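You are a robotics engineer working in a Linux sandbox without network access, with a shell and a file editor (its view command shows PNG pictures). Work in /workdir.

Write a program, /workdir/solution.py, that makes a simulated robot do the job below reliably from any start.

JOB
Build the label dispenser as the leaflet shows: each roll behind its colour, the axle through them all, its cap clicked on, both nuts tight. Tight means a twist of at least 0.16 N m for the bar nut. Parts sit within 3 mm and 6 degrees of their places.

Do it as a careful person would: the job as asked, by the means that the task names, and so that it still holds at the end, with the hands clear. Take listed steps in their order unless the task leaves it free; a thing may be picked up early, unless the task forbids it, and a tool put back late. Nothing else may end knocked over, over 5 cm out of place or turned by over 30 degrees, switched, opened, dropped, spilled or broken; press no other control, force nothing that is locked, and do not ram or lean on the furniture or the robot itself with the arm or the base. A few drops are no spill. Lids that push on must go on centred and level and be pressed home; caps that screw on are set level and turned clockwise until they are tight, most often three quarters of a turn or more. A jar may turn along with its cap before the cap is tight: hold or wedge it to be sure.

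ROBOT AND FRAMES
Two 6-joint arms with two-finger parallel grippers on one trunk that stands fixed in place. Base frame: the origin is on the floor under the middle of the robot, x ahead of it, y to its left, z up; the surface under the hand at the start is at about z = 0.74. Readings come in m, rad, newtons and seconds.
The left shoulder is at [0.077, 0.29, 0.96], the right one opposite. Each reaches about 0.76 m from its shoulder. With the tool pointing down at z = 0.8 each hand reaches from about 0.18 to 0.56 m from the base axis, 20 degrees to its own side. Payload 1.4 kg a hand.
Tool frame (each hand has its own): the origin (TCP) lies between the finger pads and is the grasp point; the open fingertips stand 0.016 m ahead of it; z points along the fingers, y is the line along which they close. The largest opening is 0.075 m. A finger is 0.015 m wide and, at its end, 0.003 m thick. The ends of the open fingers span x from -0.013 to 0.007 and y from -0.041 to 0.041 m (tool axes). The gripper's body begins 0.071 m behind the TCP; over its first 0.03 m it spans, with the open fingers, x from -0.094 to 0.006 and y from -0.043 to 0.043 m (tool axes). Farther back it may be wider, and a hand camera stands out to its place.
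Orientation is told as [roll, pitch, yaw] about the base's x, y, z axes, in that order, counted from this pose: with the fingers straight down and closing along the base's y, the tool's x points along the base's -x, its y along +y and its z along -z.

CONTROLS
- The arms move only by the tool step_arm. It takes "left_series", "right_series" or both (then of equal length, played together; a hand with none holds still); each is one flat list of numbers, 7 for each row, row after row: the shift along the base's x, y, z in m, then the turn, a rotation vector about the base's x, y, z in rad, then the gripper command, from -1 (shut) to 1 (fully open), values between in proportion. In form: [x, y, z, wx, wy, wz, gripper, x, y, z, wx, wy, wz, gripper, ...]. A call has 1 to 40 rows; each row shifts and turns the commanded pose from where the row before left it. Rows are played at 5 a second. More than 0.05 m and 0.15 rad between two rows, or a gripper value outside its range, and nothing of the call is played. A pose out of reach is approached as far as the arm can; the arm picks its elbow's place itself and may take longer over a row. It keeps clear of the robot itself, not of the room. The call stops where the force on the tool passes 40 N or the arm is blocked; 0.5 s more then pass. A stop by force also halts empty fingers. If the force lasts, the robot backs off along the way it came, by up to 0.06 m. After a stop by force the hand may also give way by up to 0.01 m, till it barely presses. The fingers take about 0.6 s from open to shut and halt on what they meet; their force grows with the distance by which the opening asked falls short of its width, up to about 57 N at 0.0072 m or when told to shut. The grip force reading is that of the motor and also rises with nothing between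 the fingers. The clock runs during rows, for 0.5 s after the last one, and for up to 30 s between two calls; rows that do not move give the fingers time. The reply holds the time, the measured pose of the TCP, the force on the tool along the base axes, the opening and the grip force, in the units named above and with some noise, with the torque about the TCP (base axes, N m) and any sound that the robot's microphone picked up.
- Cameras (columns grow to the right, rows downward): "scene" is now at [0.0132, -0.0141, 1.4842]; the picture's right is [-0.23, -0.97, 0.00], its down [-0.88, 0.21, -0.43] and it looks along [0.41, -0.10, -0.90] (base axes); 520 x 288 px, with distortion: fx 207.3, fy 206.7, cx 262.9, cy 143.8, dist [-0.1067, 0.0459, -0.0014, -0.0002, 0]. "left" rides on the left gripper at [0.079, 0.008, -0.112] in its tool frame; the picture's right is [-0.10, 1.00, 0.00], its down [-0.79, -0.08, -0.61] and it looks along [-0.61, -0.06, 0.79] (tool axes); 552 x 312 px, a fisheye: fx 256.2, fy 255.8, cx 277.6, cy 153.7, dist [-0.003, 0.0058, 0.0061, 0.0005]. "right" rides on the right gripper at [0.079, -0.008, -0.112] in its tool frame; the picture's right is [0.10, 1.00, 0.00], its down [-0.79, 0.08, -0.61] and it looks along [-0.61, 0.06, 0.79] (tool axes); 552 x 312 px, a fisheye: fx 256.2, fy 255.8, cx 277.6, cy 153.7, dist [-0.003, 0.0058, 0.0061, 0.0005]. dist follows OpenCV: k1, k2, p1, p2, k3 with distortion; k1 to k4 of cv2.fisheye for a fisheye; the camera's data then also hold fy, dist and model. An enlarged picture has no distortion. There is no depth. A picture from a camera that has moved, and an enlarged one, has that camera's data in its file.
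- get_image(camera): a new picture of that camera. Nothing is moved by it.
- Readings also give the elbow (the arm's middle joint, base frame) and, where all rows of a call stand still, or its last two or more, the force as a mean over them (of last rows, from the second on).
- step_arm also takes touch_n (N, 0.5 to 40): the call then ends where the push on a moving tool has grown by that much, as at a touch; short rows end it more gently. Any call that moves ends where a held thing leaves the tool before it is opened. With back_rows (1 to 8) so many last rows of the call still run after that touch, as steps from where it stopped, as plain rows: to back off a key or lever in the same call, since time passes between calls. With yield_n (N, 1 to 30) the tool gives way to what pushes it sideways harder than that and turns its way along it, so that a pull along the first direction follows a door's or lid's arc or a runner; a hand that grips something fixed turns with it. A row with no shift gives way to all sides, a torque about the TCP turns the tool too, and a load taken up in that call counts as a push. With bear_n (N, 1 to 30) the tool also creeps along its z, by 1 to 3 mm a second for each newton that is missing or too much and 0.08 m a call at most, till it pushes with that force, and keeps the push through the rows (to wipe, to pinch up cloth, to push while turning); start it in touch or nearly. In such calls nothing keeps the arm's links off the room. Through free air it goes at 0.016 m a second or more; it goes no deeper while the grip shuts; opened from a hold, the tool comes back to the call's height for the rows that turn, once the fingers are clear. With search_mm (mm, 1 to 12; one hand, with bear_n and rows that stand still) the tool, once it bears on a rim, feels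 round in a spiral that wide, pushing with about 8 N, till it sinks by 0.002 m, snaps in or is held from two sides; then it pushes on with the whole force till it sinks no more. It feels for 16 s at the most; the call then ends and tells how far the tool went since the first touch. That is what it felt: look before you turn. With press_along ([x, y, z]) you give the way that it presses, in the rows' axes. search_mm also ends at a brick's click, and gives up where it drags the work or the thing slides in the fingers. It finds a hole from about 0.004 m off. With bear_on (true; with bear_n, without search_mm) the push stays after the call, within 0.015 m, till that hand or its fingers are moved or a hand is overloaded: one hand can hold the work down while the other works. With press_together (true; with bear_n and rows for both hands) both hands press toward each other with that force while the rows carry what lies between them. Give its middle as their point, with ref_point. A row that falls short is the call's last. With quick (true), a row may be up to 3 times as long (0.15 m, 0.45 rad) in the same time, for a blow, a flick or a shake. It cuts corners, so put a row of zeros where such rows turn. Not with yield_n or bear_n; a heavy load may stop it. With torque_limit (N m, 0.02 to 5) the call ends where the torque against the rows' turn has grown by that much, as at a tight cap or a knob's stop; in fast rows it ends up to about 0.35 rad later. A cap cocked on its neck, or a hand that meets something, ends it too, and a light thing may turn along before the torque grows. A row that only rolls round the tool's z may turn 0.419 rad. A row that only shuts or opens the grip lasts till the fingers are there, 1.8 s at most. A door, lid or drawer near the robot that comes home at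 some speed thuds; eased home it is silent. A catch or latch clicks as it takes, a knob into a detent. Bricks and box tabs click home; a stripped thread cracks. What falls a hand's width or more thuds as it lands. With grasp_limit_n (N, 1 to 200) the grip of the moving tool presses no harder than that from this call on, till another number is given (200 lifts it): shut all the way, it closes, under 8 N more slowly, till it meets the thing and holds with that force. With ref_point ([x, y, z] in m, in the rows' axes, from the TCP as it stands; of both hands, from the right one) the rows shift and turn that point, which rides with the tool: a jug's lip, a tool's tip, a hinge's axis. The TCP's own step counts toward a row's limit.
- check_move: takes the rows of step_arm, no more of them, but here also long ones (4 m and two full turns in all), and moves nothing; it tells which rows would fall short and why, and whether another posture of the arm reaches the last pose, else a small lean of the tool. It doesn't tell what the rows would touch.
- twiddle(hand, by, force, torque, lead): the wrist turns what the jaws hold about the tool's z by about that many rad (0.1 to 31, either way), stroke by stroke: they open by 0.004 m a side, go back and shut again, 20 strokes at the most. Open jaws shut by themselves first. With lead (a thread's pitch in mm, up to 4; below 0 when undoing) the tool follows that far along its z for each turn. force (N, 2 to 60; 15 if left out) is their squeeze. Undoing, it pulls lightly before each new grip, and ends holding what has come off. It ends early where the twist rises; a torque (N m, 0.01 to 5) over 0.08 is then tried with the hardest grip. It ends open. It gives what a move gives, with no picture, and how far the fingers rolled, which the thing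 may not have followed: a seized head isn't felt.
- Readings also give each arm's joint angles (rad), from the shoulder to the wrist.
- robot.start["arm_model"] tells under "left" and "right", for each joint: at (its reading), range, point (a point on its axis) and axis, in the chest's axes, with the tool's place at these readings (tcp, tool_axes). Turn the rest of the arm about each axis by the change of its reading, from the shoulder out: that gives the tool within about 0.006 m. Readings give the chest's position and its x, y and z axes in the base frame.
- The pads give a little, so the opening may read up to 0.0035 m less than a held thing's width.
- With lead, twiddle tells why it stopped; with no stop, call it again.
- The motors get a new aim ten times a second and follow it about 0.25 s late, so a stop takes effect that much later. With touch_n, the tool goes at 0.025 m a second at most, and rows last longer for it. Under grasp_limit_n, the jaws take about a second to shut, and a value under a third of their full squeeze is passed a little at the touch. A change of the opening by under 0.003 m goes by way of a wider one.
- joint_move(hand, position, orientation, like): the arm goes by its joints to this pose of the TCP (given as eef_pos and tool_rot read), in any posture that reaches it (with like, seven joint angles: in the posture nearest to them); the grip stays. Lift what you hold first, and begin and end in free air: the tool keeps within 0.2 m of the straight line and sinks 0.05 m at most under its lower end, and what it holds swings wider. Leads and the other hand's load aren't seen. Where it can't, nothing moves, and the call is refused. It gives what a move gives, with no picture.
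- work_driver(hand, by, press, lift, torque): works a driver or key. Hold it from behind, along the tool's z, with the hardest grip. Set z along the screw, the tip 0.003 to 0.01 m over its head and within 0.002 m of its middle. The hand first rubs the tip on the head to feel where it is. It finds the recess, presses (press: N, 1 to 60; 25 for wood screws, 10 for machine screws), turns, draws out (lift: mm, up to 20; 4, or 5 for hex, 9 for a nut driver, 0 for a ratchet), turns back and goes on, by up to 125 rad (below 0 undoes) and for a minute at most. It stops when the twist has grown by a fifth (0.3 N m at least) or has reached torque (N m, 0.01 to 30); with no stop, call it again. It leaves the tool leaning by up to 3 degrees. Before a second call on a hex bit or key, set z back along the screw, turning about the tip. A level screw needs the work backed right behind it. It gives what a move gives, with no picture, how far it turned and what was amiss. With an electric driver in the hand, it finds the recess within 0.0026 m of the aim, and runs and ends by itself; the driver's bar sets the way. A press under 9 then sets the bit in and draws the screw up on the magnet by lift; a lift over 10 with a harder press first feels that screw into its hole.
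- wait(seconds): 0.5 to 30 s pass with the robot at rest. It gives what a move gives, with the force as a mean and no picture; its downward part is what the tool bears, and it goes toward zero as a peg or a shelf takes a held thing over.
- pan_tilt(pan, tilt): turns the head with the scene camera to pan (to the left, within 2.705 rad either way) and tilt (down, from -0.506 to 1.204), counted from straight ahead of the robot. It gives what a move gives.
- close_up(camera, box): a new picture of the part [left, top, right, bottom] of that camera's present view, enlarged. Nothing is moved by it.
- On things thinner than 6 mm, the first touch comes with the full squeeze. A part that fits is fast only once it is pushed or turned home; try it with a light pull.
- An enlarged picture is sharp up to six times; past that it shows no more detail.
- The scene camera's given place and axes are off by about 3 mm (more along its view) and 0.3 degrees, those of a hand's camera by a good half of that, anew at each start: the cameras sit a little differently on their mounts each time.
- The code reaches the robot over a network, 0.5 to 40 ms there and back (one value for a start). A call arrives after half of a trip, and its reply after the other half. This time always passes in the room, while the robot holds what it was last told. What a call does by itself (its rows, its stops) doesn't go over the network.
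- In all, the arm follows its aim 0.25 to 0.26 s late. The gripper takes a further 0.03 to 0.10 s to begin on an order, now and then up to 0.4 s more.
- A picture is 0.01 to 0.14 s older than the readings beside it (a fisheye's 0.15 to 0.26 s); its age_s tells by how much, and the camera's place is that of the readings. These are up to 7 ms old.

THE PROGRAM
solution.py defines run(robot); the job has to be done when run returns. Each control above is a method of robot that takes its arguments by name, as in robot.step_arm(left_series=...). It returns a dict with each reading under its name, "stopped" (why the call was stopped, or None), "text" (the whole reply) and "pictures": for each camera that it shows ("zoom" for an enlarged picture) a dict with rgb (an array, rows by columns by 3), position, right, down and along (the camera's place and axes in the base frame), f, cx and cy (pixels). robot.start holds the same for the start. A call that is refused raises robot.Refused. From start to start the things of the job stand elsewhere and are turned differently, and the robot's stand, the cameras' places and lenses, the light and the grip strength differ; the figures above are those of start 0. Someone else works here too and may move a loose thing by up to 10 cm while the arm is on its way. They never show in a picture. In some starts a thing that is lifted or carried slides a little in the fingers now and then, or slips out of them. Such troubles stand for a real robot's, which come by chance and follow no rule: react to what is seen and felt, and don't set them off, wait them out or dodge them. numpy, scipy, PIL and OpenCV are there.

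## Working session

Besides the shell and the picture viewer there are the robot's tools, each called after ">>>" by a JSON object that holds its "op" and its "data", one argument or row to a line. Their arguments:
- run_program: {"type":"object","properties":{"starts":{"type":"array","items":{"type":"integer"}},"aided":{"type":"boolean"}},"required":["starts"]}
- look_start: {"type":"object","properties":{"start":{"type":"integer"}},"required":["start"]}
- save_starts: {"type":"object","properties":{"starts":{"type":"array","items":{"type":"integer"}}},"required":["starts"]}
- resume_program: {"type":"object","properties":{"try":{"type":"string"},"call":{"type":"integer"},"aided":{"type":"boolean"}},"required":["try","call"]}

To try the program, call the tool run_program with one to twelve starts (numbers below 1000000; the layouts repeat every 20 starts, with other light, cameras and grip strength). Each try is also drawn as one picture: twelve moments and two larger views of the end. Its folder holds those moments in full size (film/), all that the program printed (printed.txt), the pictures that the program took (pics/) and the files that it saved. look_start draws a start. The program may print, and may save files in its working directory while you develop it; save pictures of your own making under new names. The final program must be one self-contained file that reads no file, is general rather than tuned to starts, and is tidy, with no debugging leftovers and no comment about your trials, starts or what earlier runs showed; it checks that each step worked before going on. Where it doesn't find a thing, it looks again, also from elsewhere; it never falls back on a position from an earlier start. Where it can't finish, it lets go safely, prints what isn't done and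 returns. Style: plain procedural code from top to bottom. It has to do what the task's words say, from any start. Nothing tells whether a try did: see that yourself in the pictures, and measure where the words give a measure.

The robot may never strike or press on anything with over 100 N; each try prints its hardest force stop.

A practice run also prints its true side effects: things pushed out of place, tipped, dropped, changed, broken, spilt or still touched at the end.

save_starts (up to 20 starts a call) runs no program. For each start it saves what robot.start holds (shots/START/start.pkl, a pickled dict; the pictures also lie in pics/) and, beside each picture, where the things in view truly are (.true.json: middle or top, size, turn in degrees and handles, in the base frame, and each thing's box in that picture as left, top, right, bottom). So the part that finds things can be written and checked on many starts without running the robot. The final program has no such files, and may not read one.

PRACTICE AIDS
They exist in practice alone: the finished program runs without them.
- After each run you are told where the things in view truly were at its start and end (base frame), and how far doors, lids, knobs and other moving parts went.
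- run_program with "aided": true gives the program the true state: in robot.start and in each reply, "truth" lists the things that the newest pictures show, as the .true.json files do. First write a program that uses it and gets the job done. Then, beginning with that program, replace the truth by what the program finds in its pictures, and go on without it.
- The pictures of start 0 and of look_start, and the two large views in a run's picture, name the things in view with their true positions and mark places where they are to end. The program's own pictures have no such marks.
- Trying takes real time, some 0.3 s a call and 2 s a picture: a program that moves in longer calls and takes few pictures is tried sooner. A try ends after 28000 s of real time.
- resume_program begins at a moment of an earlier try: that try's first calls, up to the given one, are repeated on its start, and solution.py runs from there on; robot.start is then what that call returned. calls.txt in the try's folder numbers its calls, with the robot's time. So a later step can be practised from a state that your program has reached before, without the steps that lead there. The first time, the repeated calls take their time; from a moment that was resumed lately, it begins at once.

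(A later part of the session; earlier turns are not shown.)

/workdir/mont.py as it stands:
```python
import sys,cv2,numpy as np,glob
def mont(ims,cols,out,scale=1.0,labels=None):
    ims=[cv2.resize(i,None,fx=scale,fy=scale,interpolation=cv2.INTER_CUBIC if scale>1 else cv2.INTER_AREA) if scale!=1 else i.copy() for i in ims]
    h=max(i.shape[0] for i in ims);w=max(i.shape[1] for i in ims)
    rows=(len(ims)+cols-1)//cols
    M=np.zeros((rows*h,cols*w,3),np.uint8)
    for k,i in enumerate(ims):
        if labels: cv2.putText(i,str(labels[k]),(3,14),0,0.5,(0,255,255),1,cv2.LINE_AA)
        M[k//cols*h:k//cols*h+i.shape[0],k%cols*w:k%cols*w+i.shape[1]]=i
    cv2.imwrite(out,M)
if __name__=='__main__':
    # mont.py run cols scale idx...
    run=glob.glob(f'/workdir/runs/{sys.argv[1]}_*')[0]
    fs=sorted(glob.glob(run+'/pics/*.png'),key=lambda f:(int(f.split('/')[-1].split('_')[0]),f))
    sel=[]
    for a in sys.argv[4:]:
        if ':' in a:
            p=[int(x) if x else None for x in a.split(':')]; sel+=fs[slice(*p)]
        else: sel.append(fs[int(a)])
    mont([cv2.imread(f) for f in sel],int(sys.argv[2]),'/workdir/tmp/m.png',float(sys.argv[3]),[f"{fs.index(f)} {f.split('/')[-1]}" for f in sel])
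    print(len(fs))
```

View /workdir/tmp/m.png

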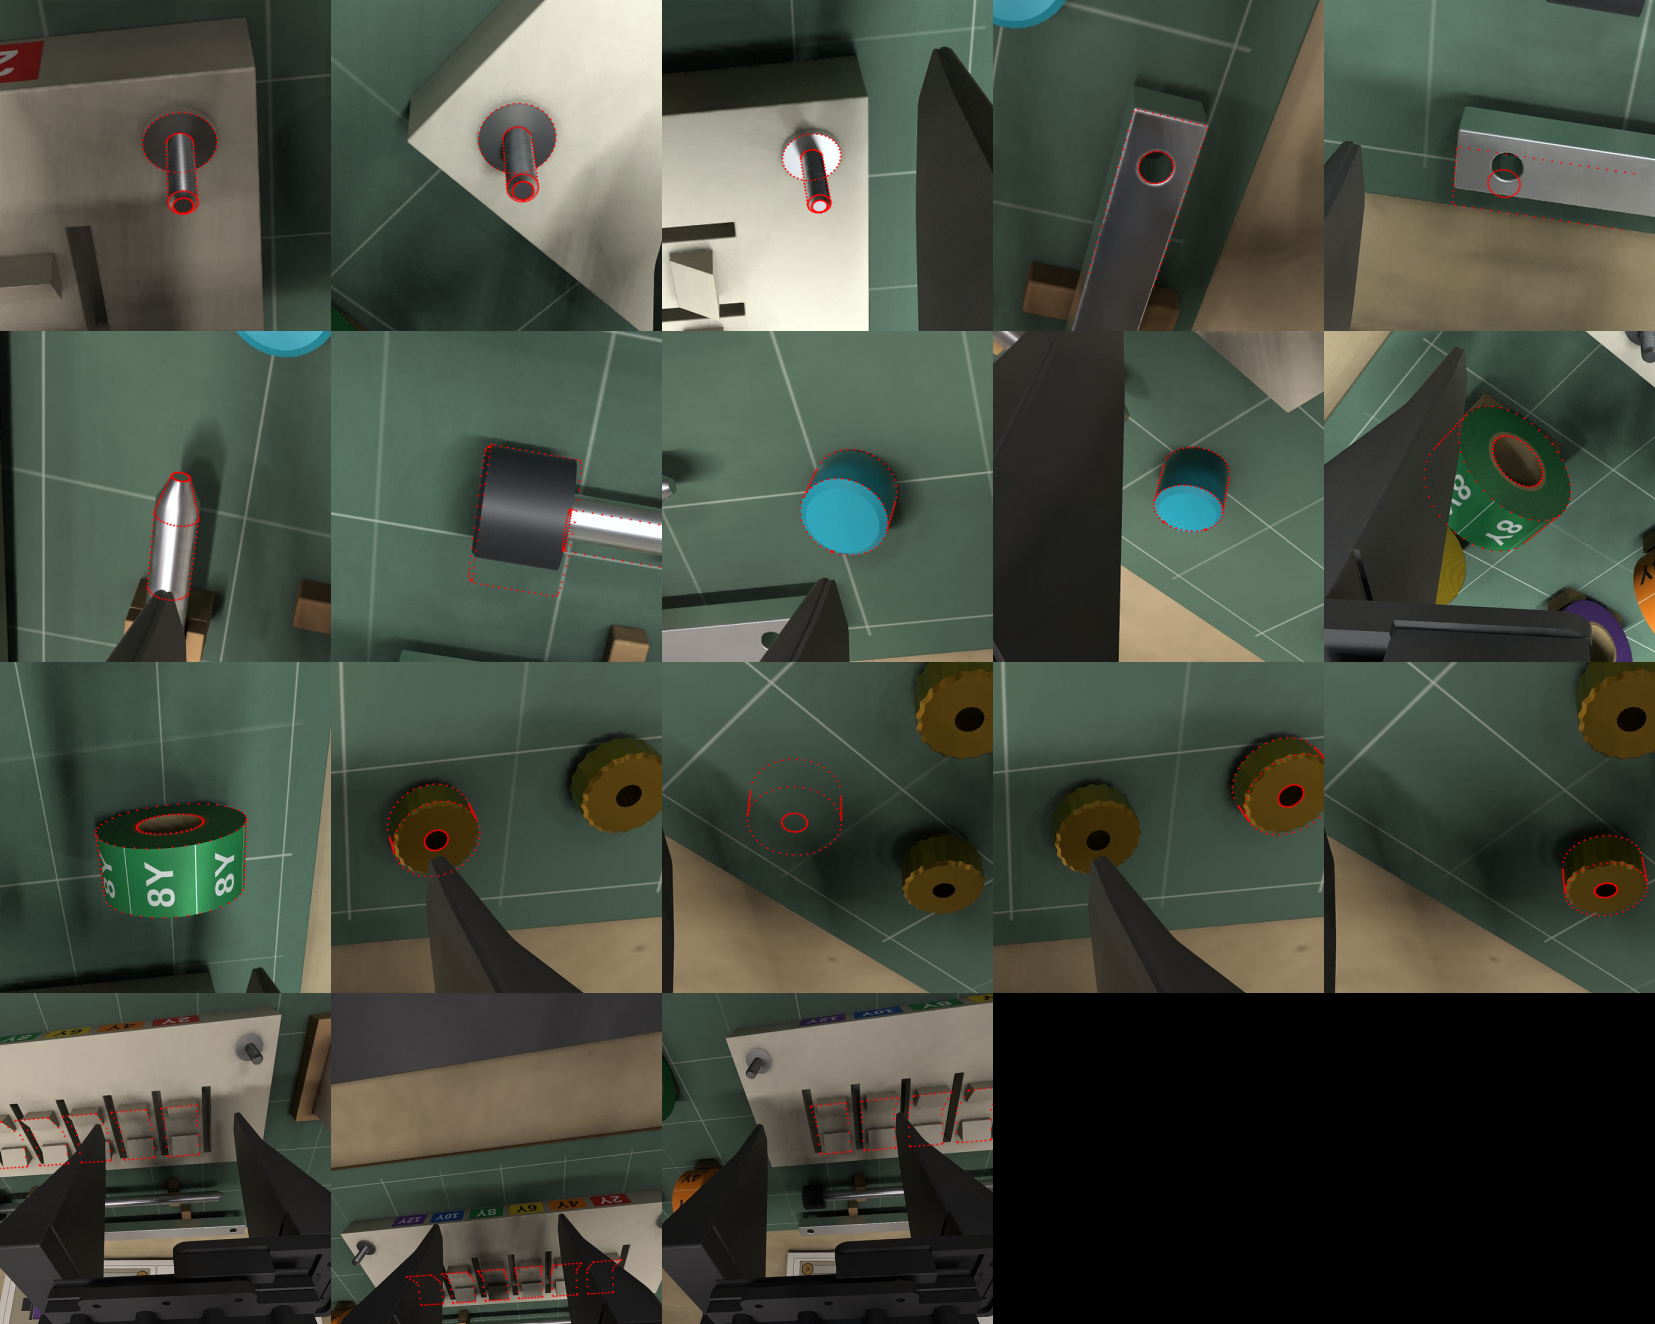

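```bash
cd /workdir; mkdir -p src
cat > src/a_geometry.py <<'EOF'
"""Builds the label dispenser: guide bar, nuts, end plates, dividers, rolls, axle and cap.

The arms' own readings are a few millimetres and degrees off, so every step is guided by pictures.
One Kalman filter holds the errors of the arms and cameras and the poses of all parts; it is fed by
fitting the parts' outlines to the edges in enlarged pictures.
"""
import itertools

import cv2
import numpy as np
from scipy.spatial import ConvexHull

HANDS = ("left", "right")
X, Y, Z = np.eye(3)
TOOL_DOWN = np.diag([-1.0, 1.0, -1.0])
MAX_OPENING = 0.075

ROBOT = {}    # the robot, its newest readings and the cameras' lenses
ARMS = {}     # for each hand: kinematic model, read and commanded pose, what it holds
FRAMES = {}   # parts, fingers and cameras, each posed on a parent frame
BELIEF = {}   # the filter's state vector and covariance


class Trouble(Exception):
    """A step did not work."""


# ---------------------------------------------------------------- rigid motions

def turn(vector):
    """Rotation matrix of a rotation vector."""
    return cv2.Rodrigues(np.asarray(vector, float))[0]


def turn_vector(rotation):
    """Rotation vector of a rotation matrix."""
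    sine = (rotation - rotation.T)[[2, 0, 1], [1, 2, 0]] / 2
    if np.linalg.norm(sine) < 1e-3 and np.trace(rotation) > 0:
        return sine
    return cv2.Rodrigues(np.ascontiguousarray(rotation))[0].ravel()


def pose(position=(0, 0, 0), rotation=np.eye(3)):
    matrix = np.eye(4)
    matrix[:3, :3] = rotation
    matrix[:3, 3] = position
    return matrix


def inverse(matrix):
    return pose(-matrix[:3, :3].T @ matrix[:3, 3], matrix[:3, :3].T)


def apply(matrix, points):
    return np.asarray(points, float) @ matrix[:3, :3].T + matrix[:3, 3]


def shifted(matrix, shift):
    return pose(shift) @ matrix


def turned_about(point, vector):
    """The motion that turns everything about an axis through a point."""
    rotation = turn(vector)
    return pose(point - rotation @ point, rotation)


def difference(goal, start):
    """Shift and rotation vector that lead from one pose to another."""
    return np.r_[goal[:3, 3] - start[:3, 3], turn_vector(goal[:3, :3] @ start[:3, :3].T)]


def unit(vector):
    return vector / np.linalg.norm(vector, axis=-1, keepdims=True)


def angle_between(first, second):
    return np.arctan2(np.linalg.norm(np.cross(first, second)), first @ second)


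def shortest_turn(start, end):
    """Rotation vector that takes one direction to another."""
    axis = np.cross(start, end)
    return axis / max(np.linalg.norm(axis), 1e-9) * angle_between(start, end)


def downward(yaw=0.0, pitch=0.0, roll=0.0):
    """Tool orientation: straight down, then tilted, then turned about the vertical."""
    return turn(yaw * Z) @ turn(pitch * Y) @ turn(roll * X) @ TOOL_DOWN


def twists(axes, points):
    """Columns of velocity at the origin and spin, for turns about axes through points."""
    return np.vstack([np.cross(points, axes).T, axes.T])


EOF
cat > src/b_shapes.py <<'EOF'
# ---------------------------------------------------------------- the kit and the hands (metres)

BASE_HEIGHT = 0.022
BASE_FRONT, BASE_BACK, BASE_HALF = -0.068, 0.040, 0.145
SLOT_PITCH, SLOT_DEPTH = 0.034, 0.012
STUD_X, STUD_Y, STUD_HEIGHT, WASHER_HEIGHT = -0.052, 0.128, 0.0226, 0.0016
BAR_HEIGHT = 0.012
PLATE_RADIUS, PLATE_FOOT, PLATE_HALF, PLATE_HOLE = 0.028, 0.044, 0.0025, 0.006
AXLE_HEIGHT = PLATE_FOOT - SLOT_DEPTH
AXLE_HALF, KNOB_LENGTH = 0.121, 0.018
ROLL_RADIUS, ROLL_HALF = 0.027, 0.012
NUT_HEIGHT, NUT_BOSS = 0.018, 0.007
CAP_HALF = 0.010
ALONG_Y = pose(rotation=turn(-np.pi / 2 * X))


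def polyline(corners, step=0.003, closed=False):
    """Edge samples, each a point and a direction, along straight lines."""
    corners = np.array(corners, float)
    ends = np.roll(corners, -1, axis=0) if closed else corners[1:]
    samples = []
    for start, end in zip(corners, ends):
        count = max(1, round(np.linalg.norm(end - start) / step))
        along = (np.arange(count)[:, None] + 0.5) / count
        samples.append(np.hstack([start + along * (end - start), np.tile(unit(end - start), (count, 1))]))
    return np.vstack(samples)


def ring(radius, centre, count=32):
    """Edge samples on a circle about the z axis."""
    angles = np.linspace(0, 2 * np.pi, count, endpoint=False)
    outward = np.c_[np.cos(angles), np.sin(angles), 0 * angles]
    return np.hstack([np.array(centre) + radius * outward, np.cross(Z, outward)])


def placed(matrix, edges):
    return np.hstack([apply(matrix, edges[:, :3]), edges[:, 3:] @ matrix[:3, :3].T])


def rectangle(xs, ys, z):
    return [(xs[0], ys[0], z), (xs[1], ys[0], z), (xs[1], ys[1], z), (xs[0], ys[1], z)]


def box(xs, ys, zs):
    return np.array(list(itertools.product(xs, ys, zs)), float)


def turned_body(profile, count=24):
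    """Corners of a body of revolution about z, given as (radius, height) pairs."""
    return np.vstack([ring(radius, (0, 0, height), count)[:, :3] for radius, height in profile])


def shape(edges=(), solids=(), rounds=()):
    """A model: sharp edges, convex solids (as corners) and cylinders (pose, radius, from, to)."""
    planes = [np.unique(ConvexHull(corners).equations.round(7), axis=0) for corners in solids]
    return {"edges": np.vstack([np.zeros((0, 6)), *edges]), "rounds": list(rounds),
            "corners": list(solids), "planes": planes}


def base_shape():
    outline = (BASE_FRONT, BASE_BACK), (-BASE_HALF, BASE_HALF)
    edges = [polyline(rectangle(*outline, 0), 0.004, True)]
    solids, rounds = [box(*outline, (-BASE_HEIGHT, 0))], []
    for y in np.arange(-3, 4) * SLOT_PITCH:
        edges.append(polyline(rectangle((-0.0285, 0.0285), (y - 0.003, y + 0.003), 0), 0.003, True))
    for y, side in itertools.product(np.arange(-2.5, 3) * SLOT_PITCH, (-1, 1)):
        section = [(0.006, 0), (0.0195, 0), (0.0205, 0.011)]
        solids.append(np.array([(side * x, y + half, z) for x, z in section for half in (-0.01, 0.01)]))
    for y in (-STUD_Y, STUD_Y):
        stud = pose((STUD_X, y, 0))
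        edges.append(ring(0.008, (STUD_X, y, WASHER_HEIGHT), 16))
        solids.append(apply(stud, turned_body([(0.003, 0), (0.003, STUD_HEIGHT)], 12)))
        rounds.append((stud, 0.003, 0.004, STUD_HEIGHT - 0.002))
    return shape(edges, solids, rounds)


def bar_shape():
    outline, top = ((-0.008, 0.008), (-0.14, 0.14)), BAR_HEIGHT / 2
    edges = [polyline(rectangle(*outline, z), 0.004, True) for z in (-top, top)]
    edges += [polyline([(x, y, -top), (x, y, top)]) for x, y in itertools.product(*outline)]
    edges += [ring(0.0036, (0, y, z), 16) for y in (-STUD_Y, STUD_Y) for z in (-top, top)]
    return shape(edges, [box(*outline, (-top, top))])


def plate_shape():
    """The origin is the middle of the hole; the plate's thickness lies along y."""
    arc = [(PLATE_RADIUS * np.cos(a), PLATE_RADIUS * np.sin(a)) for a in np.linspace(0, np.pi, 17)]
    outline = arc + [(-PLATE_RADIUS, -PLATE_FOOT), (PLATE_RADIUS, -PLATE_FOOT)]
    faces = [np.array([(x, y, z) for x, z in outline]) for y in (-PLATE_HALF, PLATE_HALF)]
    edges = [polyline(face, 0.0025, True) for face in faces]
    edges += [polyline([faces[0][k], faces[1][k]], 0.001) for k in (-2, -1)]
    edges += [placed(ALONG_Y, ring(PLATE_HOLE, (0, 0, y), 20)) for y in (-PLATE_HALF, PLATE_HALF)]
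    return shape(edges, [np.vstack(faces)])


def roll_shape():
    edges = [placed(ALONG_Y, ring(radius, (0, 0, y), count))
             for y in (-ROLL_HALF, ROLL_HALF) for radius, count in ((ROLL_RADIUS, 64), (0.012, 20))]
    body = turned_body([(ROLL_RADIUS, -ROLL_HALF), (ROLL_RADIUS, ROLL_HALF)])
    return shape(edges, [apply(ALONG_Y, body)], [(ALONG_Y, ROLL_RADIUS, -ROLL_HALF, ROLL_HALF)])


def axle_shape():
    """The tip points along y."""
    neck, cone = KNOB_LENGTH - AXLE_HALF, AXLE_HALF - 0.01
    knob = [(0.012, 0.001 - AXLE_HALF), (0.012, neck)]
    edges = [placed(ALONG_Y, ring(radius, (0, 0, y), 32)) for radius, y in knob]
    edges.append(placed(ALONG_Y, ring(0.002, (0, 0, AXLE_HALF), 12)))
    bodies = [turned_body(knob), turned_body([(0.005, neck), (0.005, cone), (0.002, AXLE_HALF)], 16)]
    rounds = [(ALONG_Y, 0.012, knob[0][1], neck), (ALONG_Y, 0.005, neck, cone)]
    return shape(edges, [apply(ALONG_Y, body) for body in bodies], rounds)


def nut_shape():
    """The origin is the middle of the underside."""
    head, boss = [(0.012, NUT_BOSS), (0.012, NUT_HEIGHT)], [(0.008, 0), (0.008, NUT_BOSS)]
    edges = [ring(radius, (0, 0, z), 40) for radius, z in head]
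    edges += [ring(0.0033, (0, 0, NUT_HEIGHT), 24), ring(0.008, (0, 0, 0), 20)]
    return shape(edges, [turned_body(head), turned_body(boss)], [(pose(), 0.012, NUT_BOSS, NUT_HEIGHT)])


def cap_shape():
    """The closed end points along z."""
    profile = [(0.012, -CAP_HALF), (0.012, CAP_HALF - 0.002), (0.010, CAP_HALF)]
    edges = [ring(radius, (0, 0, z), 40) for radius, z in profile]
    return shape(edges, [turned_body(profile)], [(pose(), 0.012, -CAP_HALF, CAP_HALF - 0.002)])


def finger_shape(side):
    """One finger in tool axes, with its pad in the plane y = 0."""
    tip = box((-0.005, 0.004), (0, 0.003), (0.016,))
    knee = box((-0.018, 0.007), (0, 0.007), (-0.006,))
    root = box((-0.07, 0.007), (0, 0.028), (-0.071,))
    mirror = np.array([1, side, 1])
    return shape([], [np.vstack([tip, knee]) * mirror, np.vstack([knee, root]) * mirror])


def hand_shape():
    """The gripper's body and motor in tool axes."""
    motor = apply(pose((-0.044, 0, 0)), turned_body([(0.032, -0.19), (0.032, -0.09)], 12))
    return shape([], [box((-0.094, 0.006), (-0.048, 0.048), (-0.101, -0.071)), motor])


SHAPES = {"base": base_shape(), "bar": bar_shape(), "plate": plate_shape(), "roll": roll_shape(),
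          "axle": axle_shape(), "nut": nut_shape(), "cap": cap_shape(), "hand": hand_shape(),
          "finger -1": finger_shape(-1), "finger 1": finger_shape(1), "none": shape()}


EOF
cat > src/c_filter.py <<'EOF'
# ---------------------------------------------------------------- kinematics

def chain(hand, angles):
    """The tool's pose and each joint's axis and place at these joint angles."""
    arm = ARMS[hand]
    motion, axes, points = pose(), [], []
    for axis, point, angle in zip(arm["axes"], arm["points"], angles - arm["home"]):
        axes.append(motion[:3, :3] @ axis)
        points.append(apply(motion, point))
        motion = motion @ turned_about(point, angle * axis)
    return motion @ arm["tool"], np.array(axes), np.array(points)


def joints_for(hand, goal):
    """Joint angles that put the tool at a pose, and the smallest room that a joint has left."""
    arm = ARMS[hand]
    reach = goal[:3, 3] - 0.044 * goal[:3, 0] - 0.15 * goal[:3, 2] - arm["points"][0]
    heading = np.arctan2(reach[1], reach[0]) * arm["axes"][0][2]
    angles = np.array([heading, 0.6, 1.5, 1.0, 1.57, 0.0])
    for _ in range(25):
        tool, axes, points = chain(hand, angles)
        error = difference(goal, tool)
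        if np.abs(error).max() < 1e-4:
            low, high = arm["range"].T
            return angles, min((angles - low).min(), (high - angles).min(), angles[2] - 0.25)
        jacobian = twists(axes, points - tool[:3, 3])
        step = np.linalg.solve(jacobian.T @ jacobian + 1e-5 * np.eye(6), jacobian.T @ error)
        angles = angles + step / max(1.0, np.abs(step).max() / 0.6)
    return angles, -1.0


def gravity_torques(tool, axes, points):
    """Rough torque of the arm's own weight on each joint."""
    weights = [(1, 1.5, points[1:3].mean(0)), (2, 1.0, points[2:4].mean(0)), (3, 0.5, points[4]),
               (5, 0.9, apply(tool, (-0.03, 0, -0.11)))]
    torques = np.zeros(6)
    for last, mass, centre in weights:
        moments = np.cross(centre - points, -9.81 * mass * Z)
        torques[:last + 1] += (moments * axes).sum(1)[:last + 1]
    return torques


# ---------------------------------------------------------------- the filter

JOINT_OFFSET = np.array([0.012, 0.025, 0.02, 0.04, 0.04, 0.05])
JOINT_SAG = np.array([0, 0.001, 0.001, 0.012, 0.010, 0])
JOINT_PLAY = np.array([0.003, 0.002, 0.003, 0.003, 0.003, 0.003])


def new_states(spread, mean=0.0):
    """Appends states to the filter and returns their indices."""
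    count = len(BELIEF["mean"])
    BELIEF["mean"] = np.r_[BELIEF["mean"], np.zeros(len(spread)) + mean]
    BELIEF["cov"] = np.pad(BELIEF["cov"], (0, len(spread)))
    indices = np.arange(count, count + len(spread))
    BELIEF["cov"][indices, indices] = np.square(spread)
    return indices


def fade(indices, keep, spread):
    """Lets states forget: each keeps a share of its value and tends to the given spread."""
    BELIEF["mean"][indices] *= keep
    BELIEF["cov"][indices] *= np.reshape(keep, (-1, 1))
    BELIEF["cov"][:, indices] *= keep
    BELIEF["cov"][indices, indices] += (1 - np.square(keep)) * np.square(spread)


def loosen(name, spread):
    """Allows for a part having moved by about this much, in its own axes."""
    indices = FRAMES[name]["states"]
    BELIEF["cov"][indices, indices] += np.square(spread)


def set_frame(name, parent, local, spread, kind=None):
    """Poses a frame on its parent, forgetting what was known of it."""
    if name not in FRAMES:
        FRAMES[name] = {"states": new_states(np.zeros(6)), "kind": kind or "none"}
    FRAMES[name].update(parent=parent, local=local)
    fade(FRAMES[name]["states"], np.zeros(6), spread)


def attach(name, parent, spread):
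    """Hands a part over to another parent, where it is now."""
    set_frame(name, parent, inverse(where(parent)) @ where(name), spread)


def arm_error(hand, angles, mean):
    """The motion from the read to the true tool pose, and its change with the filter's states."""
    arm = ARMS[hand]
    read, axes, points = chain(hand, angles)
    torques = gravity_torques(read, axes, points)
    error = mean[arm["offset"]] + mean[arm["play"]] + mean[arm["sag"]] * torques
    true, axes, points = chain(hand, angles + error)
    jacobian = np.zeros((6, len(mean)))
    jacobian[:, arm["offset"]] = jacobian[:, arm["play"]] = twists(axes, points)
    jacobian[:, arm["sag"]] = twists(axes, points) * torques
    return true @ inverse(read), jacobian


def frame(name, mean):
    """The pose of a hand or frame, and its twist for a change of each of the filter's states."""
    if name == "room":
        return pose(), np.zeros((6, len(mean)))
    if name in HANDS:
        error, jacobian = arm_error(name, ARMS[name]["angles"], mean)
        return error @ ARMS[name]["read"], jacobian
    entry = FRAMES[name]
    matrix, jacobian = frame(entry["parent"], mean)
    error = mean[entry["states"]]
    matrix = matrix @ entry["local"] @ pose(error[:3], turn(error[3:]))
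    jacobian[:3, entry["states"][:3]] = matrix[:3, :3] @ turn(-error[3:])
    jacobian[:, entry["states"][3:]] = twists(matrix[:3, :3].T, matrix[:3, 3])
    return matrix, jacobian


def where(name, seen_from="room"):
    """The best estimate of a pose."""
    return inverse(frame(seen_from, BELIEF["mean"])[0]) @ frame(name, BELIEF["mean"])[0]


def reading_for(hand, goal):
    """The pose that the arm reads when the tool truly is at the goal, with its joint angles."""
    mean = BELIEF["mean"].copy()
    mean[ARMS[hand]["play"]] = 0
    reading = inverse(arm_error(hand, ARMS[hand]["angles"], mean)[0]) @ goal
    angles, room = joints_for(hand, reading)
    return inverse(arm_error(hand, angles, mean)[0]) @ goal, angles, room


def note_readings(reply):
    """Takes over the readings of a reply, and lets the filter follow the arms."""
    ROBOT["last"] = reply
    for hand in HANDS:
        arm = ARMS[hand]
        roll, pitch, yaw = reply[hand + "_tool_rot"]
        angles = np.array(reply[hand + "_joint angles"])[arm["joints"]]
        travel = np.abs(angles - arm["angles"])
        if travel.max() > 0:
            fade(arm["play"], np.exp(-travel / 0.02 - travel.max() / 0.2), JOINT_PLAY)
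            BELIEF["cov"][arm["offset"], arm["offset"]] += min(travel.max(), 0.5) * 0.002 ** 2
        arm.update(read=pose(reply[hand + "_eef_pos"], downward(yaw, pitch, roll)), angles=angles,
                   gap=reply[hand + "_finger_gap"])
        for side in (-1, 1):
            FRAMES[f"{hand} finger {side}"]["local"] = pose(side * arm["gap"] / 2 * Y)


def camera_pose(picture):
    axes = np.array([picture["right"], picture["down"], picture["along"]], float).T
    return pose(picture["position"], turn(turn_vector(axes)))


def set_up(robot):
    """Fills the tables from what the robot tells at the start."""
    start = robot.start
    for table in (ROBOT, ARMS, FRAMES, BELIEF):
        table.clear()
    ROBOT.update(robot=robot, lenses=dict(start["pictures"]), random=np.random.default_rng(0))
    BELIEF.update(mean=np.zeros(0), cov=np.zeros((0, 0)))
    chest = pose(start["chest position"], np.array(start["chest axes"], float).T)
    for hand in HANDS:
        model = start["arm_model"][hand]
        joints = np.flatnonzero(np.abs(model["axis"]).sum(1))
        home = np.array(model["at"])[joints]
        ARMS[hand] = {
            "joints": joints, "home": home, "angles": home, "range": np.array(model["range"])[joints],
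            "axes": unit(np.array(model["axis"])[joints]) @ chest[:3, :3].T,
            "points": apply(chest, np.array(model["point"])[joints]),
            "tool": chest @ pose(model["tcp"], turn(turn_vector(np.array(model["tool_axes"]).T))),
            "offset": new_states(JOINT_OFFSET), "play": new_states(JOINT_PLAY),
            "sag": new_states(JOINT_SAG / 2, JOINT_SAG), "opening": MAX_OPENING, "holds": None}
        set_frame(hand + " body", hand, pose(), np.zeros(6), "hand")
        for side in (-1, 1):
            set_frame(f"{hand} finger {side}", hand, pose(), np.zeros(6), f"finger {side}")
    note_readings(start)
    for hand in HANDS:
        ARMS[hand]["aim"] = ARMS[hand]["read"]
        mount = inverse(ARMS[hand]["read"]) @ camera_pose(start["pictures"][hand])
        set_frame(hand + " camera", hand, mount, [0.002] * 3 + [0.003] * 3)
    set_frame("scene camera", "room", camera_pose(start["pictures"]["scene"]),
              [0.003, 0.003, 0.005] + [0.005] * 3)


EOF
cat > src/d_vision.py <<'EOF'
# ---------------------------------------------------------------- pictures and outlines

DIRECTIONS = 8


def lens_pixels(camera, points):
    """Where points appear in a camera's whole picture."""
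    lens = ROBOT["lenses"][camera]
    x, y, z = apply(inverse(where(camera + " camera")), points).T
    radius = np.hypot(x, y) + 1e-9
    if lens["model"] == "fisheye":
        bent = np.arctan2(radius, z)
    else:
        slope = np.minimum(radius / np.maximum(z, 1e-3), 1.6)
        bent = slope * (1 + lens["dist"][0] * slope ** 2 + lens["dist"][1] * slope ** 4)
    return np.c_[x, y] * (lens["f"] * bent / radius)[:, None] + (lens["cx"], lens["cy"])


def prepare(camera, picture):
    """A view: the picture, with the nearest edge pixel of each direction for every pixel."""
    image = cv2.GaussianBlur(np.log(picture["rgb"].astype(np.float32) + 30), (0, 0), 0.8)
    gradients = [cv2.Sobel(image, cv2.CV_32F, *order) * 250 for order in ((1, 0), (0, 1))]
    channel = np.hypot(*gradients).argmax(2)[..., None]
    across, down = [np.take_along_axis(gradient, channel, 2)[..., 0] for gradient in gradients]
    edges = cv2.Canny(across.astype(np.int16), down.astype(np.int16), 35, 70, L2gradient=True) > 0
    direction = np.arctan2(down, across) * DIRECTIONS / np.pi
    nearest = np.full((DIRECTIONS, *edges.shape, 2), -999, np.int16)
    for index in range(DIRECTIONS):
        mask = edges & (np.abs((direction - index + DIRECTIONS / 2) % DIRECTIONS - DIRECTIONS / 2) < 0.9)
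        if mask.any():
            labels = cv2.distanceTransformWithLabels(np.uint8(~mask), cv2.DIST_L2, 5,
                                                     labelType=cv2.DIST_LABEL_PIXEL)[1]
            nearest[index] = np.argwhere(mask)[:, ::-1].astype(np.int16)[labels - 1]
    return {"camera": camera + " camera", "rgb": picture["rgb"], "image": image, "nearest": nearest,
            "f": picture["f"], "centre": np.array([picture["cx"], picture["cy"]]),
            "size": np.array(edges.shape[::-1])}


def look(camera, points, margin=0.01):
    """An enlarged view that covers the points, with a margin in metres round them."""
    points = np.reshape(points, (-1, 3))
    pixels = lens_pixels(camera, (points[:, None] + box(*[(-margin, margin)] * 3)).reshape(-1, 3))
    size = np.array(ROBOT["lenses"][camera]["rgb"].shape[1::-1])
    low = np.clip(pixels.min(0), 0, size - 40)
    high = np.clip(pixels.max(0), low + 40, size)
    reply = ROBOT["robot"].close_up(camera=camera, box=[int(value) for value in (*low, *high)])
    picture = reply["pictures"]["zoom"]
    if camera in HANDS:
        ARMS[camera]["read"] = camera_pose(picture) @ inverse(FRAMES[camera + " camera"]["local"])
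    return prepare(camera, picture)


def project(view, points):
    """Pixels of points that are given in the camera's axes."""
    return view["centre"] + view["f"] * points[..., :2] / np.maximum(points[..., 2:], 1e-3)


def inside(view, pixels, border=3):
    return ((pixels > border) & (pixels < view["size"] - 1 - border)).all(-1)


def behind(planes, eye, points, grow):
    """Which points a convex solid, grown by a margin, hides from the eye."""
    start = planes[:, :3] @ eye + planes[:, 3] - grow
    fall = start - (points @ planes[:, :3].T + planes[:, 3] - grow)
    crossing = start / np.where(np.abs(fall) < 1e-12, 1e-12, fall)
    enter = np.where(fall >= 0, crossing, 0).max(1, initial=0)
    return enter < np.where(fall < 0, crossing, 1).min(1, initial=1)


def behind_arm(hand, eye, points):
    """Which points the links of an arm hide from the eye."""
    joints = chain(hand, ARMS[hand]["angles"])[2]
    links = [np.linspace(joints[k], joints[k + 1], count) for k, count in ((1, 8), (2, 8), (3, 3))]
    centres, rays = np.vstack(links) - eye, points - eye
    along = np.clip(rays @ centres.T / (rays ** 2).sum(1)[:, None], 0, 1)
    return (np.linalg.norm(along[..., None] * rays[:, None] - centres, axis=2) < 0.045).any(1)


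def all_poses(mean):
    """The pose of every frame."""
    poses = {name: frame(name, mean)[0] for name in ("room", *HANDS)}
    while len(poses) < len(FRAMES) + 3:
        for name, entry in FRAMES.items():
            if name not in poses and entry["parent"] in poses:
                error = mean[entry["states"]]
                poses[name] = poses[entry["parent"]] @ entry["local"] @ pose(error[:3], turn(error[3:]))
    return poses


def unhidden(camera, points, poses, own=None):
    """Which points a camera sees past the parts, hands and arms."""
    eye = poses[camera][:3, 3]
    hidden = np.zeros(len(points), bool)
    for name, entry in FRAMES.items():
        if entry.get("lost") and name != own:
            continue
        into = inverse(poses[name])
        local_eye, local_points = apply(into, eye), apply(into, points)
        for planes in SHAPES[entry["kind"]]["planes"]:
            hidden |= behind(planes, local_eye, local_points, -0.0002 if name == own else 0.0003)
    if camera == "scene camera":
        hidden |= behind_arm("left", eye, points) | behind_arm("right", eye, points)
    return ~hidden


def outline(name, eye):
    """A part's edges and the outlines of its round faces, for an eye given in the part's axes."""
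    model = SHAPES[FRAMES[name]["kind"]]
    edges = [model["edges"]]
    for matrix, radius, start, end in model["rounds"]:
        x, y, _ = apply(inverse(matrix), eye)
        if np.hypot(x, y) > 1.5 * radius:
            for side in (-1, 1):
                angle = np.arctan2(y, x) + side * np.arccos(radius / np.hypot(x, y))
                ends = [(radius * np.cos(angle), radius * np.sin(angle), z) for z in (start, end)]
                edges.append(placed(matrix, polyline(ends, 0.002 if end - start < 0.05 else 0.003)))
    return np.vstack(edges)


def expected_edges(view, name, poses):
    """Pixel, normal and the pixel's change with the part's twist, for each visible edge sample."""
    camera, part = poses[view["camera"]], poses[name]
    edges = placed(part, outline(name, apply(inverse(part), camera[:3, 3])))
    seen = placed(inverse(camera), edges)
    pixels = project(view, seen[:, :3])
    along = project(view, seen[:, :3] + 1e-4 * seen[:, 3:]) - pixels
    keep = inside(view, pixels) & (seen[:, 2] > 0.03)
    keep &= np.linalg.norm(along, axis=1) * seen[:, 2] > 2e-5 * view["f"]
    keep[keep] = unhidden(view["camera"], edges[keep, :3], poses, name)
    points, seen, pixels, along = edges[keep, :3], seen[keep, :3], pixels[keep], unit(along[keep])
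    slopes = camera[:3, :2].T - (seen[:, :2] / seen[:, 2:])[..., None] * camera[:3, 2]
    slopes *= (view["f"] / seen[:, 2])[:, None, None]
    change = np.concatenate([slopes, np.cross(points[:, None], slopes)], axis=2)
    return pixels, along[:, ::-1] * (-1, 1), change


def nearest_edges(view, pixels, normals):
    """For pixels of any shape (..., samples, 2): the way to the nearest edge of the same direction."""
    index = np.round(np.arctan2(normals[:, 1], normals[:, 0]) * DIRECTIONS / np.pi).astype(int)
    column, row = np.moveaxis(np.clip(np.round(pixels), 0, view["size"] - 1).astype(int), -1, 0)
    return view["nearest"][index % DIRECTIONS, row, column] - pixels


def fine_edges(view, pixels, normals, reach):
    """The distance along each normal to the edge there, to a fraction of a pixel, or NaN."""
    steps = np.arange(-reach - 1.5, reach + 1.6, 0.5)
    profile = 0
    for aside in (-1.5, 0, 1.5):
        grid = (pixels + aside * normals[:, ::-1] * (-1, 1))[:, None] + steps[:, None] * normals[:, None]
        profile = profile + cv2.remap(view["image"], grid.astype(np.float32), None, cv2.INTER_LINEAR,
                                      borderMode=cv2.BORDER_REPLICATE) / 3
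    profile = np.exp(0.5 * profile)
    contrast = np.linalg.norm(profile[:, 4:] - profile[:, :-4], axis=2)
    before, middle, after, steps = contrast[:, :-2], contrast[:, 1:-1], contrast[:, 2:], steps[3:-3]
    peaks = (middle >= before) & (middle > after) & (middle > 0.35)
    best = np.argmax(peaks * np.sqrt(middle) * np.exp(-(steps / reach) ** 2), axis=1)
    before, middle, after = [values[np.arange(len(best)), best] for values in (before, middle, after)]
    offsets = steps[best] + 0.25 * (before - after) / np.minimum(before - 2 * middle + after, -1e-6)
    return np.where(peaks.any(1), offsets, np.nan)


def search_outline(views, expected, changes):
    """Tries many poses from the prior, slides each onto the nearest edges, and returns the best."""
    every = [slice(None, None, 1 + len(pixels) // 160) for pixels, _, _ in expected]
    size = changes[0].shape[2]
    spread = max(np.sqrt(np.mean(np.square(change).sum((1, 2)))) for change in changes if len(change))
    guesses = ROBOT["random"].normal(size=(int(np.clip(spread * 12, 30, 300)), size)) * 1.2
    guesses[0] = 0
    for width in np.geomspace(np.clip(spread / 2, 2, 10), 1.2, 9):
        information, pull, score = np.eye(size), -guesses, -0.3 * np.square(guesses).sum(1)
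        for view, (pixels, normals, _), change, some in zip(views, expected, changes, every):
            pixels, normals, change = pixels[some], normals[some], change[some]
            ways = nearest_edges(view, pixels + np.einsum("nij,gj->gni", change, guesses), normals)
            weights = 1 / (1 + np.square(ways).sum(2) / width ** 2) ** 2
            slopes = np.einsum("ni,nij->nj", normals, change)
            information = information + (weights[..., None] * slopes).transpose(0, 2, 1) @ slopes / width ** 2
            pull = pull + (weights * (ways * normals).sum(2)) @ slopes / width ** 2
            score = score + np.sqrt(weights).sum(1)
        best = guesses[np.argmax(score)]
        guesses = guesses + np.linalg.solve(information, pull[..., None])[..., 0]
    return best


def fit(name, views, least=0.5):
    """Fits a part's outline to the views and updates the filter; tells whether the part was found."""
    mean, cov = BELIEF["mean"], BELIEF["cov"]
    relative = np.vstack([frame(name, mean)[1] - frame(view["camera"], mean)[1] for view in views])
    variances, axes = np.linalg.eigh(relative @ cov @ relative.T)
    axes = axes[:, variances > 1e-12] / np.sqrt(variances[variances > 1e-12])
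    gain = cov @ relative.T @ axes
    motions = (relative @ gain).reshape(len(views), 6, -1)
    guess = np.zeros(gain.shape[1])
    for reach in (None, 4, 2.5, 2):
        poses = all_poses(mean + gain @ guess)
        expected = [expected_edges(view, name, poses) for view in views]
        changes = [change @ motion for (_, _, change), motion in zip(expected, motions)]
        if sum(map(len, changes)) < 15:
            return False
        if reach is None:
            guess = search_outline(views, expected, changes)
            continue
        offsets, slopes, weights = [], [], []
        for view, (pixels, normals, _), change in zip(views, expected, changes):
            if len(pixels):
                offsets.append(fine_edges(view, pixels, normals, reach))
                slopes.append(np.einsum("ni,nij->nj", normals, change))
                weights.append(np.full(len(pixels), min(2.0, 150 / len(pixels))))
        offsets, slopes, weights = np.concatenate(offsets), np.vstack(slopes), np.concatenate(weights)
        found, offsets = ~np.isnan(offsets), np.nan_to_num(offsets)
        step = np.zeros_like(guess)
        for _ in range(4):
            trust = weights * found / (1 + np.square((offsets - slopes @ step) / (0.3 * reach)))
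            information = np.eye(len(guess)) + (slopes.T * trust) @ slopes
            step = np.linalg.solve(information, slopes.T @ (trust * offsets) - guess)
        guess = guess + step
    share = np.mean(found & (np.abs(offsets - slopes @ step) < 1.0))
    FRAMES[name]["match"] = {"share": share, "count": len(found), "surprise": np.linalg.norm(guess)}
    if share < least or np.linalg.norm(guess) > 7:
        return False
    BELIEF["mean"] = mean + gain @ guess
    BELIEF["cov"] = cov - gain @ (np.eye(len(guess)) - np.linalg.inv(information)) @ gain.T
    return True


def corners_of(name):
    return apply(where(name), np.vstack(SHAPES[FRAMES[name]["kind"]]["corners"]))


EOF
cat > src/e_motion.py <<'EOF'
# ---------------------------------------------------------------- moving the arms

def play(hand, steps, settle=1, **options):
    """Plays rows of shift and turn, keeping track of the commanded pose; tells why it stopped."""
    arm = ARMS[hand]
    steps = list(steps) + [np.zeros(6)] * settle
    grip = 2 * arm["opening"] / MAX_OPENING - 1
    for first in range(0, len(steps), 40):
        rows = steps[first:first + 40]
        series = [float(value) for row in rows for value in (*row, grip)]
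        reply = ROBOT["robot"].step_arm(**{hand + "_series": series}, **options)
        note_readings(reply)
        for row in rows:
            arm["aim"] = pose(arm["aim"][:3, 3] + row[:3], turn(row[3:]) @ arm["aim"][:3, :3])
        if reply["stopped"]:
            arm["aim"] = arm["read"]
            return reply["stopped"]
    return None


def equal_steps(change, step=0.02):
    count = int(max(np.linalg.norm(change[:3]) / step, np.linalg.norm(change[3:]) / (4 * step))) + 1
    return [change / count] * count


def move(hand, goal, step=0.03, **options):
    """Takes the tool to a true pose on a straight line, turning the way that the joints allow."""
    arm = ARMS[hand]
    reading, angles, room = reading_for(hand, goal)
    if room < 0:
        raise Trouble(f"the {hand} hand does not reach its goal")
    change = difference(reading, arm["aim"])
    if np.linalg.norm(change[3:]) < 1.5:
        return play(hand, equal_steps(change, step), **options)
    middle = pose(arm["aim"][:3, 3] + change[:3] / 2, chain(hand, (angles + arm["angles"]) / 2)[0][:3, :3])
    halves = difference(middle, arm["aim"]), difference(reading, middle)
    return play(hand, equal_steps(halves[0], step) + equal_steps(halves[1], step), **options)


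def nudge(hand, goal, step=0.005, **options):
    """Shifts the command by what the tool still lacks of a true pose."""
    return play(hand, equal_steps(difference(goal, where(hand)), step), **options)


def set_opening(hand, opening, **options):
    ARMS[hand]["opening"] = min(opening, MAX_OPENING)
    return play(hand, [], settle=2, **options)


EOF
cat > src/dev.py <<'EOF'
# ---- development hooks
import time as _time, pickle as _pickle, os as _os
np.set_printoptions(precision=2, suppress=True, linewidth=200)
_LOG = open('log.txt', 'w')
_N = {'calls': 0, 'fit': 0}
def log(*a):
    print(*a, file=_LOG, flush=True)
def mm(v):
    v = np.asarray(v, float)
    return np.r_[v[:3] * 1e3, np.degrees(v[3:])].round(2)
def pm(T):
    return mm(difference(T, pose()))
class _Counted:
    def __init__(s, robot): s._r = robot; s.start = robot.start; s.Refused = robot.Refused
    def __getattr__(s, k):
        f = getattr(s._r, k)
        def g(**kw):
            r = f(**kw); _N['calls'] += 1
            if 'truth' in r: ROBOT['truth'] = r['truth']
            if k not in ('close_up', 'get_image'):
                h = kw.get('hand') or ('left' if 'left_series' in kw else 'right')
                extra = [l for l in r['text'].split('\n') if not l.startswith(('t:', 'left_', 'right_', 'chest', 'head pan', 'left joints', 'right joints'))]
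                n = len(kw.get(h + '_series', [])) // 7
                tot = np.reshape(kw.get(h + '_series', [0] * 7), (-1, 7)).sum(0)
                log(f"#{_N['calls']} t={r.get('t')} {k} {h} n={n} d={mm(tot[:6])}", {a: b for a, b in kw.items() if 'series' not in a and a != 'hand'} or '', 'p', r.get(h + '_eef_pos'), 'F', r.get(h + '_wrist_force'), 'M', r.get(h + '_moment'), 'gap', r.get(h + '_finger_gap'), ' | '.join(extra))
            return r
        return g
_set_up = set_up
def set_up(robot):
    _set_up(_Counted(robot))
_fit = fit
def overlay(view, name, poses, col, im):
    px = expected_edges(view, name, poses)[0]
    for u, v in px: cv2.circle(im, (int(u * 16), int(v * 16)), 14, col, -1, cv2.LINE_AA, 4)
    return im
def fit(name, views, *a, **k):
    before = all_poses(BELIEF['mean']); FRAMES[name].pop('match', None); t0 = _time.time()
    ok = _fit(name, views, *a, **k)
    after = all_poses(BELIEF['mean']); _N['fit'] += 1
    m = FRAMES[name].get('match', {})
    c = views[0]['camera']
    d = difference(before[c] @ inverse(after[c]) @ after[name], before[name])
    log(f"   fit{_N['fit']} {name} {[v['camera'][0] for v in views]} {'ok' if ok else 'FAIL'}", {a: round(float(b), 2) for a, b in m.items()}, 'moved', mm(d), f'{_time.time() - t0:.2f}s')
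    _os.makedirs('fits', exist_ok=True)
    for i, v in enumerate(views):
        im = np.ascontiguousarray(v['rgb'][..., ::-1])
        overlay(v, name, after, (0, 255, 0) if ok else (0, 0, 255), im)
        cv2.imwrite(f"fits/{_N['fit']:04d}_{i}.jpg", im)
    return ok
def snap(tag):
    _pickle.dump(({k: v for k, v in ROBOT.items() if k != 'robot'}, ARMS, FRAMES, BELIEF), open(f'snap_{tag}.pkl', 'wb'))
    log('SNAP', tag, 'call', _N['calls'])
def restore(robot, path):
    a, b, c, d = _pickle.load(open(path, 'rb'))
    for t, v in ((ROBOT, a), (ARMS, b), (FRAMES, c), (BELIEF, d)):
        t.clear(); t.update(v)
    ROBOT['robot'] = _Counted(robot)
def truth_parts(robot):
    T = robot.start['truth']
    bar = [t for t in T if t['name'] == 'guide bar'][0]['centre']
    O = np.array([bar[0] - 0.137, bar[1], 0.771])
    set_frame('base', 'room', pose(O), [0.003, 0.003, 0.003, 1e-4, 1e-4, 0.01], 'base')
    n = 0
    for t in sorted(T, key=lambda t: t['centre'][1]):
        c = np.array(t['centre']) - O; s = [0.002, 0.002, 0.001, 0.01, 0.01, 0.01]
        if t['name'] in ('divider', 'end plate'):
            n += 1; set_frame(f'plate {n}', 'base', pose(c + 0.008 * Z), s, 'plate'); FRAMES[f'plate {n}']['dark'] = t['name'] == 'end plate'
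        elif 'roll' in t['name']: set_frame(t['name'].split()[0] + ' roll', 'base', pose(c), s, 'roll')
        else:
            k = {'axle': 'axle', 'guide bar': 'bar', 'axle cap': 'cap'}[t['name']]; set_frame(k, 'base', pose(c), s, k)


EOF
cat > build.py <<'EOF'
import sys,glob
# build.py [exp.py] [--final]
parts=sorted(glob.glob('/workdir/src/[a-z]_*.py'))
s=''.join(open(p).read() for p in parts)
if '--final' not in sys.argv:
    s+='\n\n'+open('/workdir/src/dev.py').read()
    for a in sys.argv[1:]: s+=open(a).read()
else: s=s.rstrip()+'\n'
compile(s,'solution.py','exec')
open('/workdir/solution.py','w').write(s)
EOF
cat > fm.py <<'EOF'
# fm.py run cols scale fitno...   montage of fit overlays
import sys,glob,cv2
from mont import mont
run=sorted(glob.glob(f'/workdir/runs/{sys.argv[1]}*'))[0]
fs=[]
for a in sys.argv[4:]:
    r=range(*[int(x) for x in a.split(':')]) if ':' in a else [int(a)]
    for n in r: fs+=sorted(glob.glob(f'{run}/fits/{n:04d}_*.jpg'))
mont([cv2.imread(f) for f in fs],int(sys.argv[2]),'/workdir/tmp/m.png',float(sys.argv[3]),[f.split('/')[-1][:-4] for f in fs])
EOF
cat > exp1.py <<'EOF'
def run(robot):
    set_up(robot); truth_parts(robot)
    keep=[]
    def base_look(h):
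        v=look(h,corners_of('base'),0.0); fit('base',[v]); return v
    def keepv(tag,v): keep.append((tag,{k:v[k] for k in('rgb','f','centre','camera')},all_poses(BELIEF['mean']),{h:ARMS[h]['gap'] for h in HANDS}))
    for h,s in(('left',1),('right',-1)): move(h,pose((0.25,0.48*s,0.97),downward()))
    base_look('scene')
    B=where('base')
    for h,s in(('left',1),('right',-1)):
        for p,r in(((0,0,0.16),(0,0,0)),((0.02,0.05*s,0.09),(-0.9*s,0,0)),((0.0,0.08*s,0.08),(0.7*s,-0.2,0)),((0.1,0.1*s,0.1),(0,0.3,0)),((0.0,0,0.04),(0,0,0))):
            move(h,B@pose(p,downward(*r)),settle=2); keepv('base',base_look(h))
        for o in(0.075,0.05,0.025,0.0):
            set_opening(h,o); play(h,[],settle=2); keepv('fing',look(h,apply(where(h),[(0,-.04,0.016),(0,.04,0.016),(0,0,-0.04)]),0.004))
        set_opening(h,0.075)
        move(h,B@pose((0,0,0.12),downward()))
        if h=='left':
            move(h,B@pose((-0.025,0.12,0.11),downward(1.1,-0.3)),settle=2); base_look(h)
            v=look(h,corners_of('plate 1')); fit('plate 1',[v]); keepv('plate',v)
        move(h,pose((0.25,0.48*s,0.97),downward()))
    move('right',B@pose((-0.02,-0.13,0.10),downward(1.57,-0.6)),settle=2); base_look('right')
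    v=look('right',corners_of('plate 1')); fit('plate 1',[v]); keepv('plate',v)
    for p,r in(((0.0,0.05,0.04),(0,0,0)),((0.0,0.05,0.04),(-1.57,0,0))):
        move('left',B@pose(np.add(p,0.06*Z),downward(*r)));move('left',B@pose(p,downward(*r)),settle=2); base_look('left')
        keepv('grip',look('right',apply(where('left'),box((-.1,.11),(-.05,.05),(0.016,-.14)))))
        keepv('grip',look('right',apply(where('left'),box((-.03,.01),(-.04,.04),(0.016,-.05)))))
        keepv('grip',look('scene',apply(where('left'),box((-.1,.11),(-.05,.05),(0.016,-.14)))))
    _pickle.dump(keep,open('keep.pkl','wb'))
    for h in HANDS: log(h,BELIEF['mean'][ARMS[h]['offset']]*1e3,BELIEF['mean'][ARMS[h]['sag']]*1e3,BELIEF['mean'][FRAMES[h+' camera']['states']]*1e3)
    log(pm(where('base')))
EOF
python3 build.py exp1.py
```

```text
(no output)
```

>>> {"op": "run_program", "data": {
  "starts": [3],
  "aided": true
}}

```text
start 3: the program crashed; ended at 15 s after 9 calls; force stops 0; side effects: none; picture: runs/007_start3/film.png
truly, at the start (base frame, m): end plate middle [0.307, 0.332, 0.787], turned -90.0 degrees; divider middle [0.307, 0.406, 0.787], turned -90.0 degrees; divider middle [0.307, 0.184, 0.787], turned -90.0 degrees; divider middle [0.307, 0.295, 0.787], turned -90.0 degrees; divider middle [0.307, 0.369, 0.787], turned -90.0 degrees; divider middle [0.307, 0.258, 0.787], turned -90.0 degrees; end plate middle [0.307, 0.221, 0.787], turned -90.0 degrees; red label roll middle [0.282, -0.375, 0.779], turned -51.0 degrees; orange label roll middle [0.397, -0.215, 0.779], turned -51.0 degrees; yellow label roll middle [0.282, -0.295, 0.779], turned -51.0 degrees; green label roll middle [0.282, -0.215, 0.779], turned -51.0 degrees; blue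 label roll middle [0.397, -0.375, 0.779], turned -51.0 degrees; purple label roll middle [0.397, -0.295, 0.779], turned -51.0 degrees; axle middle [0.417, -0.004, 0.768], turned -19.0 degrees; guide bar middle [0.469, 0.0, 0.765], turned -90.0 degrees; axle cap middle [0.432, 0.16, 0.759], turned 33.0 degrees
truly, at the end (base frame, m): end plate middle [0.307, 0.332, 0.787], turned -90.0 degrees; divider middle [0.307, 0.406, 0.787], turned -90.0 degrees; divider middle [0.307, 0.184, 0.787], turned -90.0 degrees; divider middle [0.307, 0.295, 0.787], turned -90.0 degrees; divider middle [0.307, 0.369, 0.787], turned -90.0 degrees; divider middle [0.307, 0.258, 0.787], turned -90.0 degrees; end plate middle [0.307, 0.221, 0.787], turned -90.0 degrees; red label roll middle [0.282, -0.375, 0.779], turned -51.0 degrees; orange label roll middle [0.397, -0.215, 0.779], turned -51.0 degrees; yellow label roll middle [0.282, -0.295, 0.779], turned -51.0 degrees; green label roll middle [0.282, -0.215, 0.779], turned -51.0 degrees; blue label roll middle [0.397, -0.375, 0.779], turned -51.0 degrees; purple label roll middle [0.397, -0.295, 0.779], turned -51.0 degrees; axle middle [0.417, -0.004, 0.768], turned -19.0 degrees; guide bar middle [0.469, 0.0, 0.765], turned -90.0 degrees; axle cap middle [0.432, 0.16, 0.759], turned 33.0 degrees
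Traceback (most recent call last):
  File "solution.py", line 790, in run
    move(h,B@pose(p,downward(*r)),settle=2); keepv('base',base_look(h))
    ~~~~^^^^^^^^^^^^^^^^^^^^^^^^^^^^^^^^^^^
  File "solution.py", line 686, in move
    raise Trouble(f"the {hand} hand does not reach its goal")
<run_path>.Trouble: the left hand does not reach its goal
```

```bash
cd /workdir; d=$(ls -d runs/* | tail -1); echo $d; grep -v '^#' $d/log.txt
```

```text
runs/007_start3
   fit1 base ['s'] ok {'share': 0.98, 'count': 530.0, 'surprise': 0.52} moved [-1.92  1.15  0.6   0.07 -0.    0.11] 0.06s
   fit2 base ['l'] ok {'share': 0.98, 'count': 527.0, 'surprise': 1.95} moved [-0.98 10.57 -4.86  1.87  1.51  1.38] 0.12s
   fit3 base ['l'] ok {'share': 0.98, 'count': 381.0, 'surprise': 0.94} moved [ 1.57 -0.79  0.53 -0.02  0.13  0.06] 0.04s
   fit4 base ['l'] ok {'share': 0.99, 'count': 493.0, 'surprise': 1.6} moved [ 2.26  0.57 -1.69  0.21 -0.04  0.05] 0.04s
```

```bash
cd /workdir; sed -i 's/((0.1,0.1\*s,0.1),(0,0.3,0))/((0.07,0.1*s,0.13),(0,0.1,0))/' exp1.py; python3 build.py exp1.py
```

```text
(no output)
```

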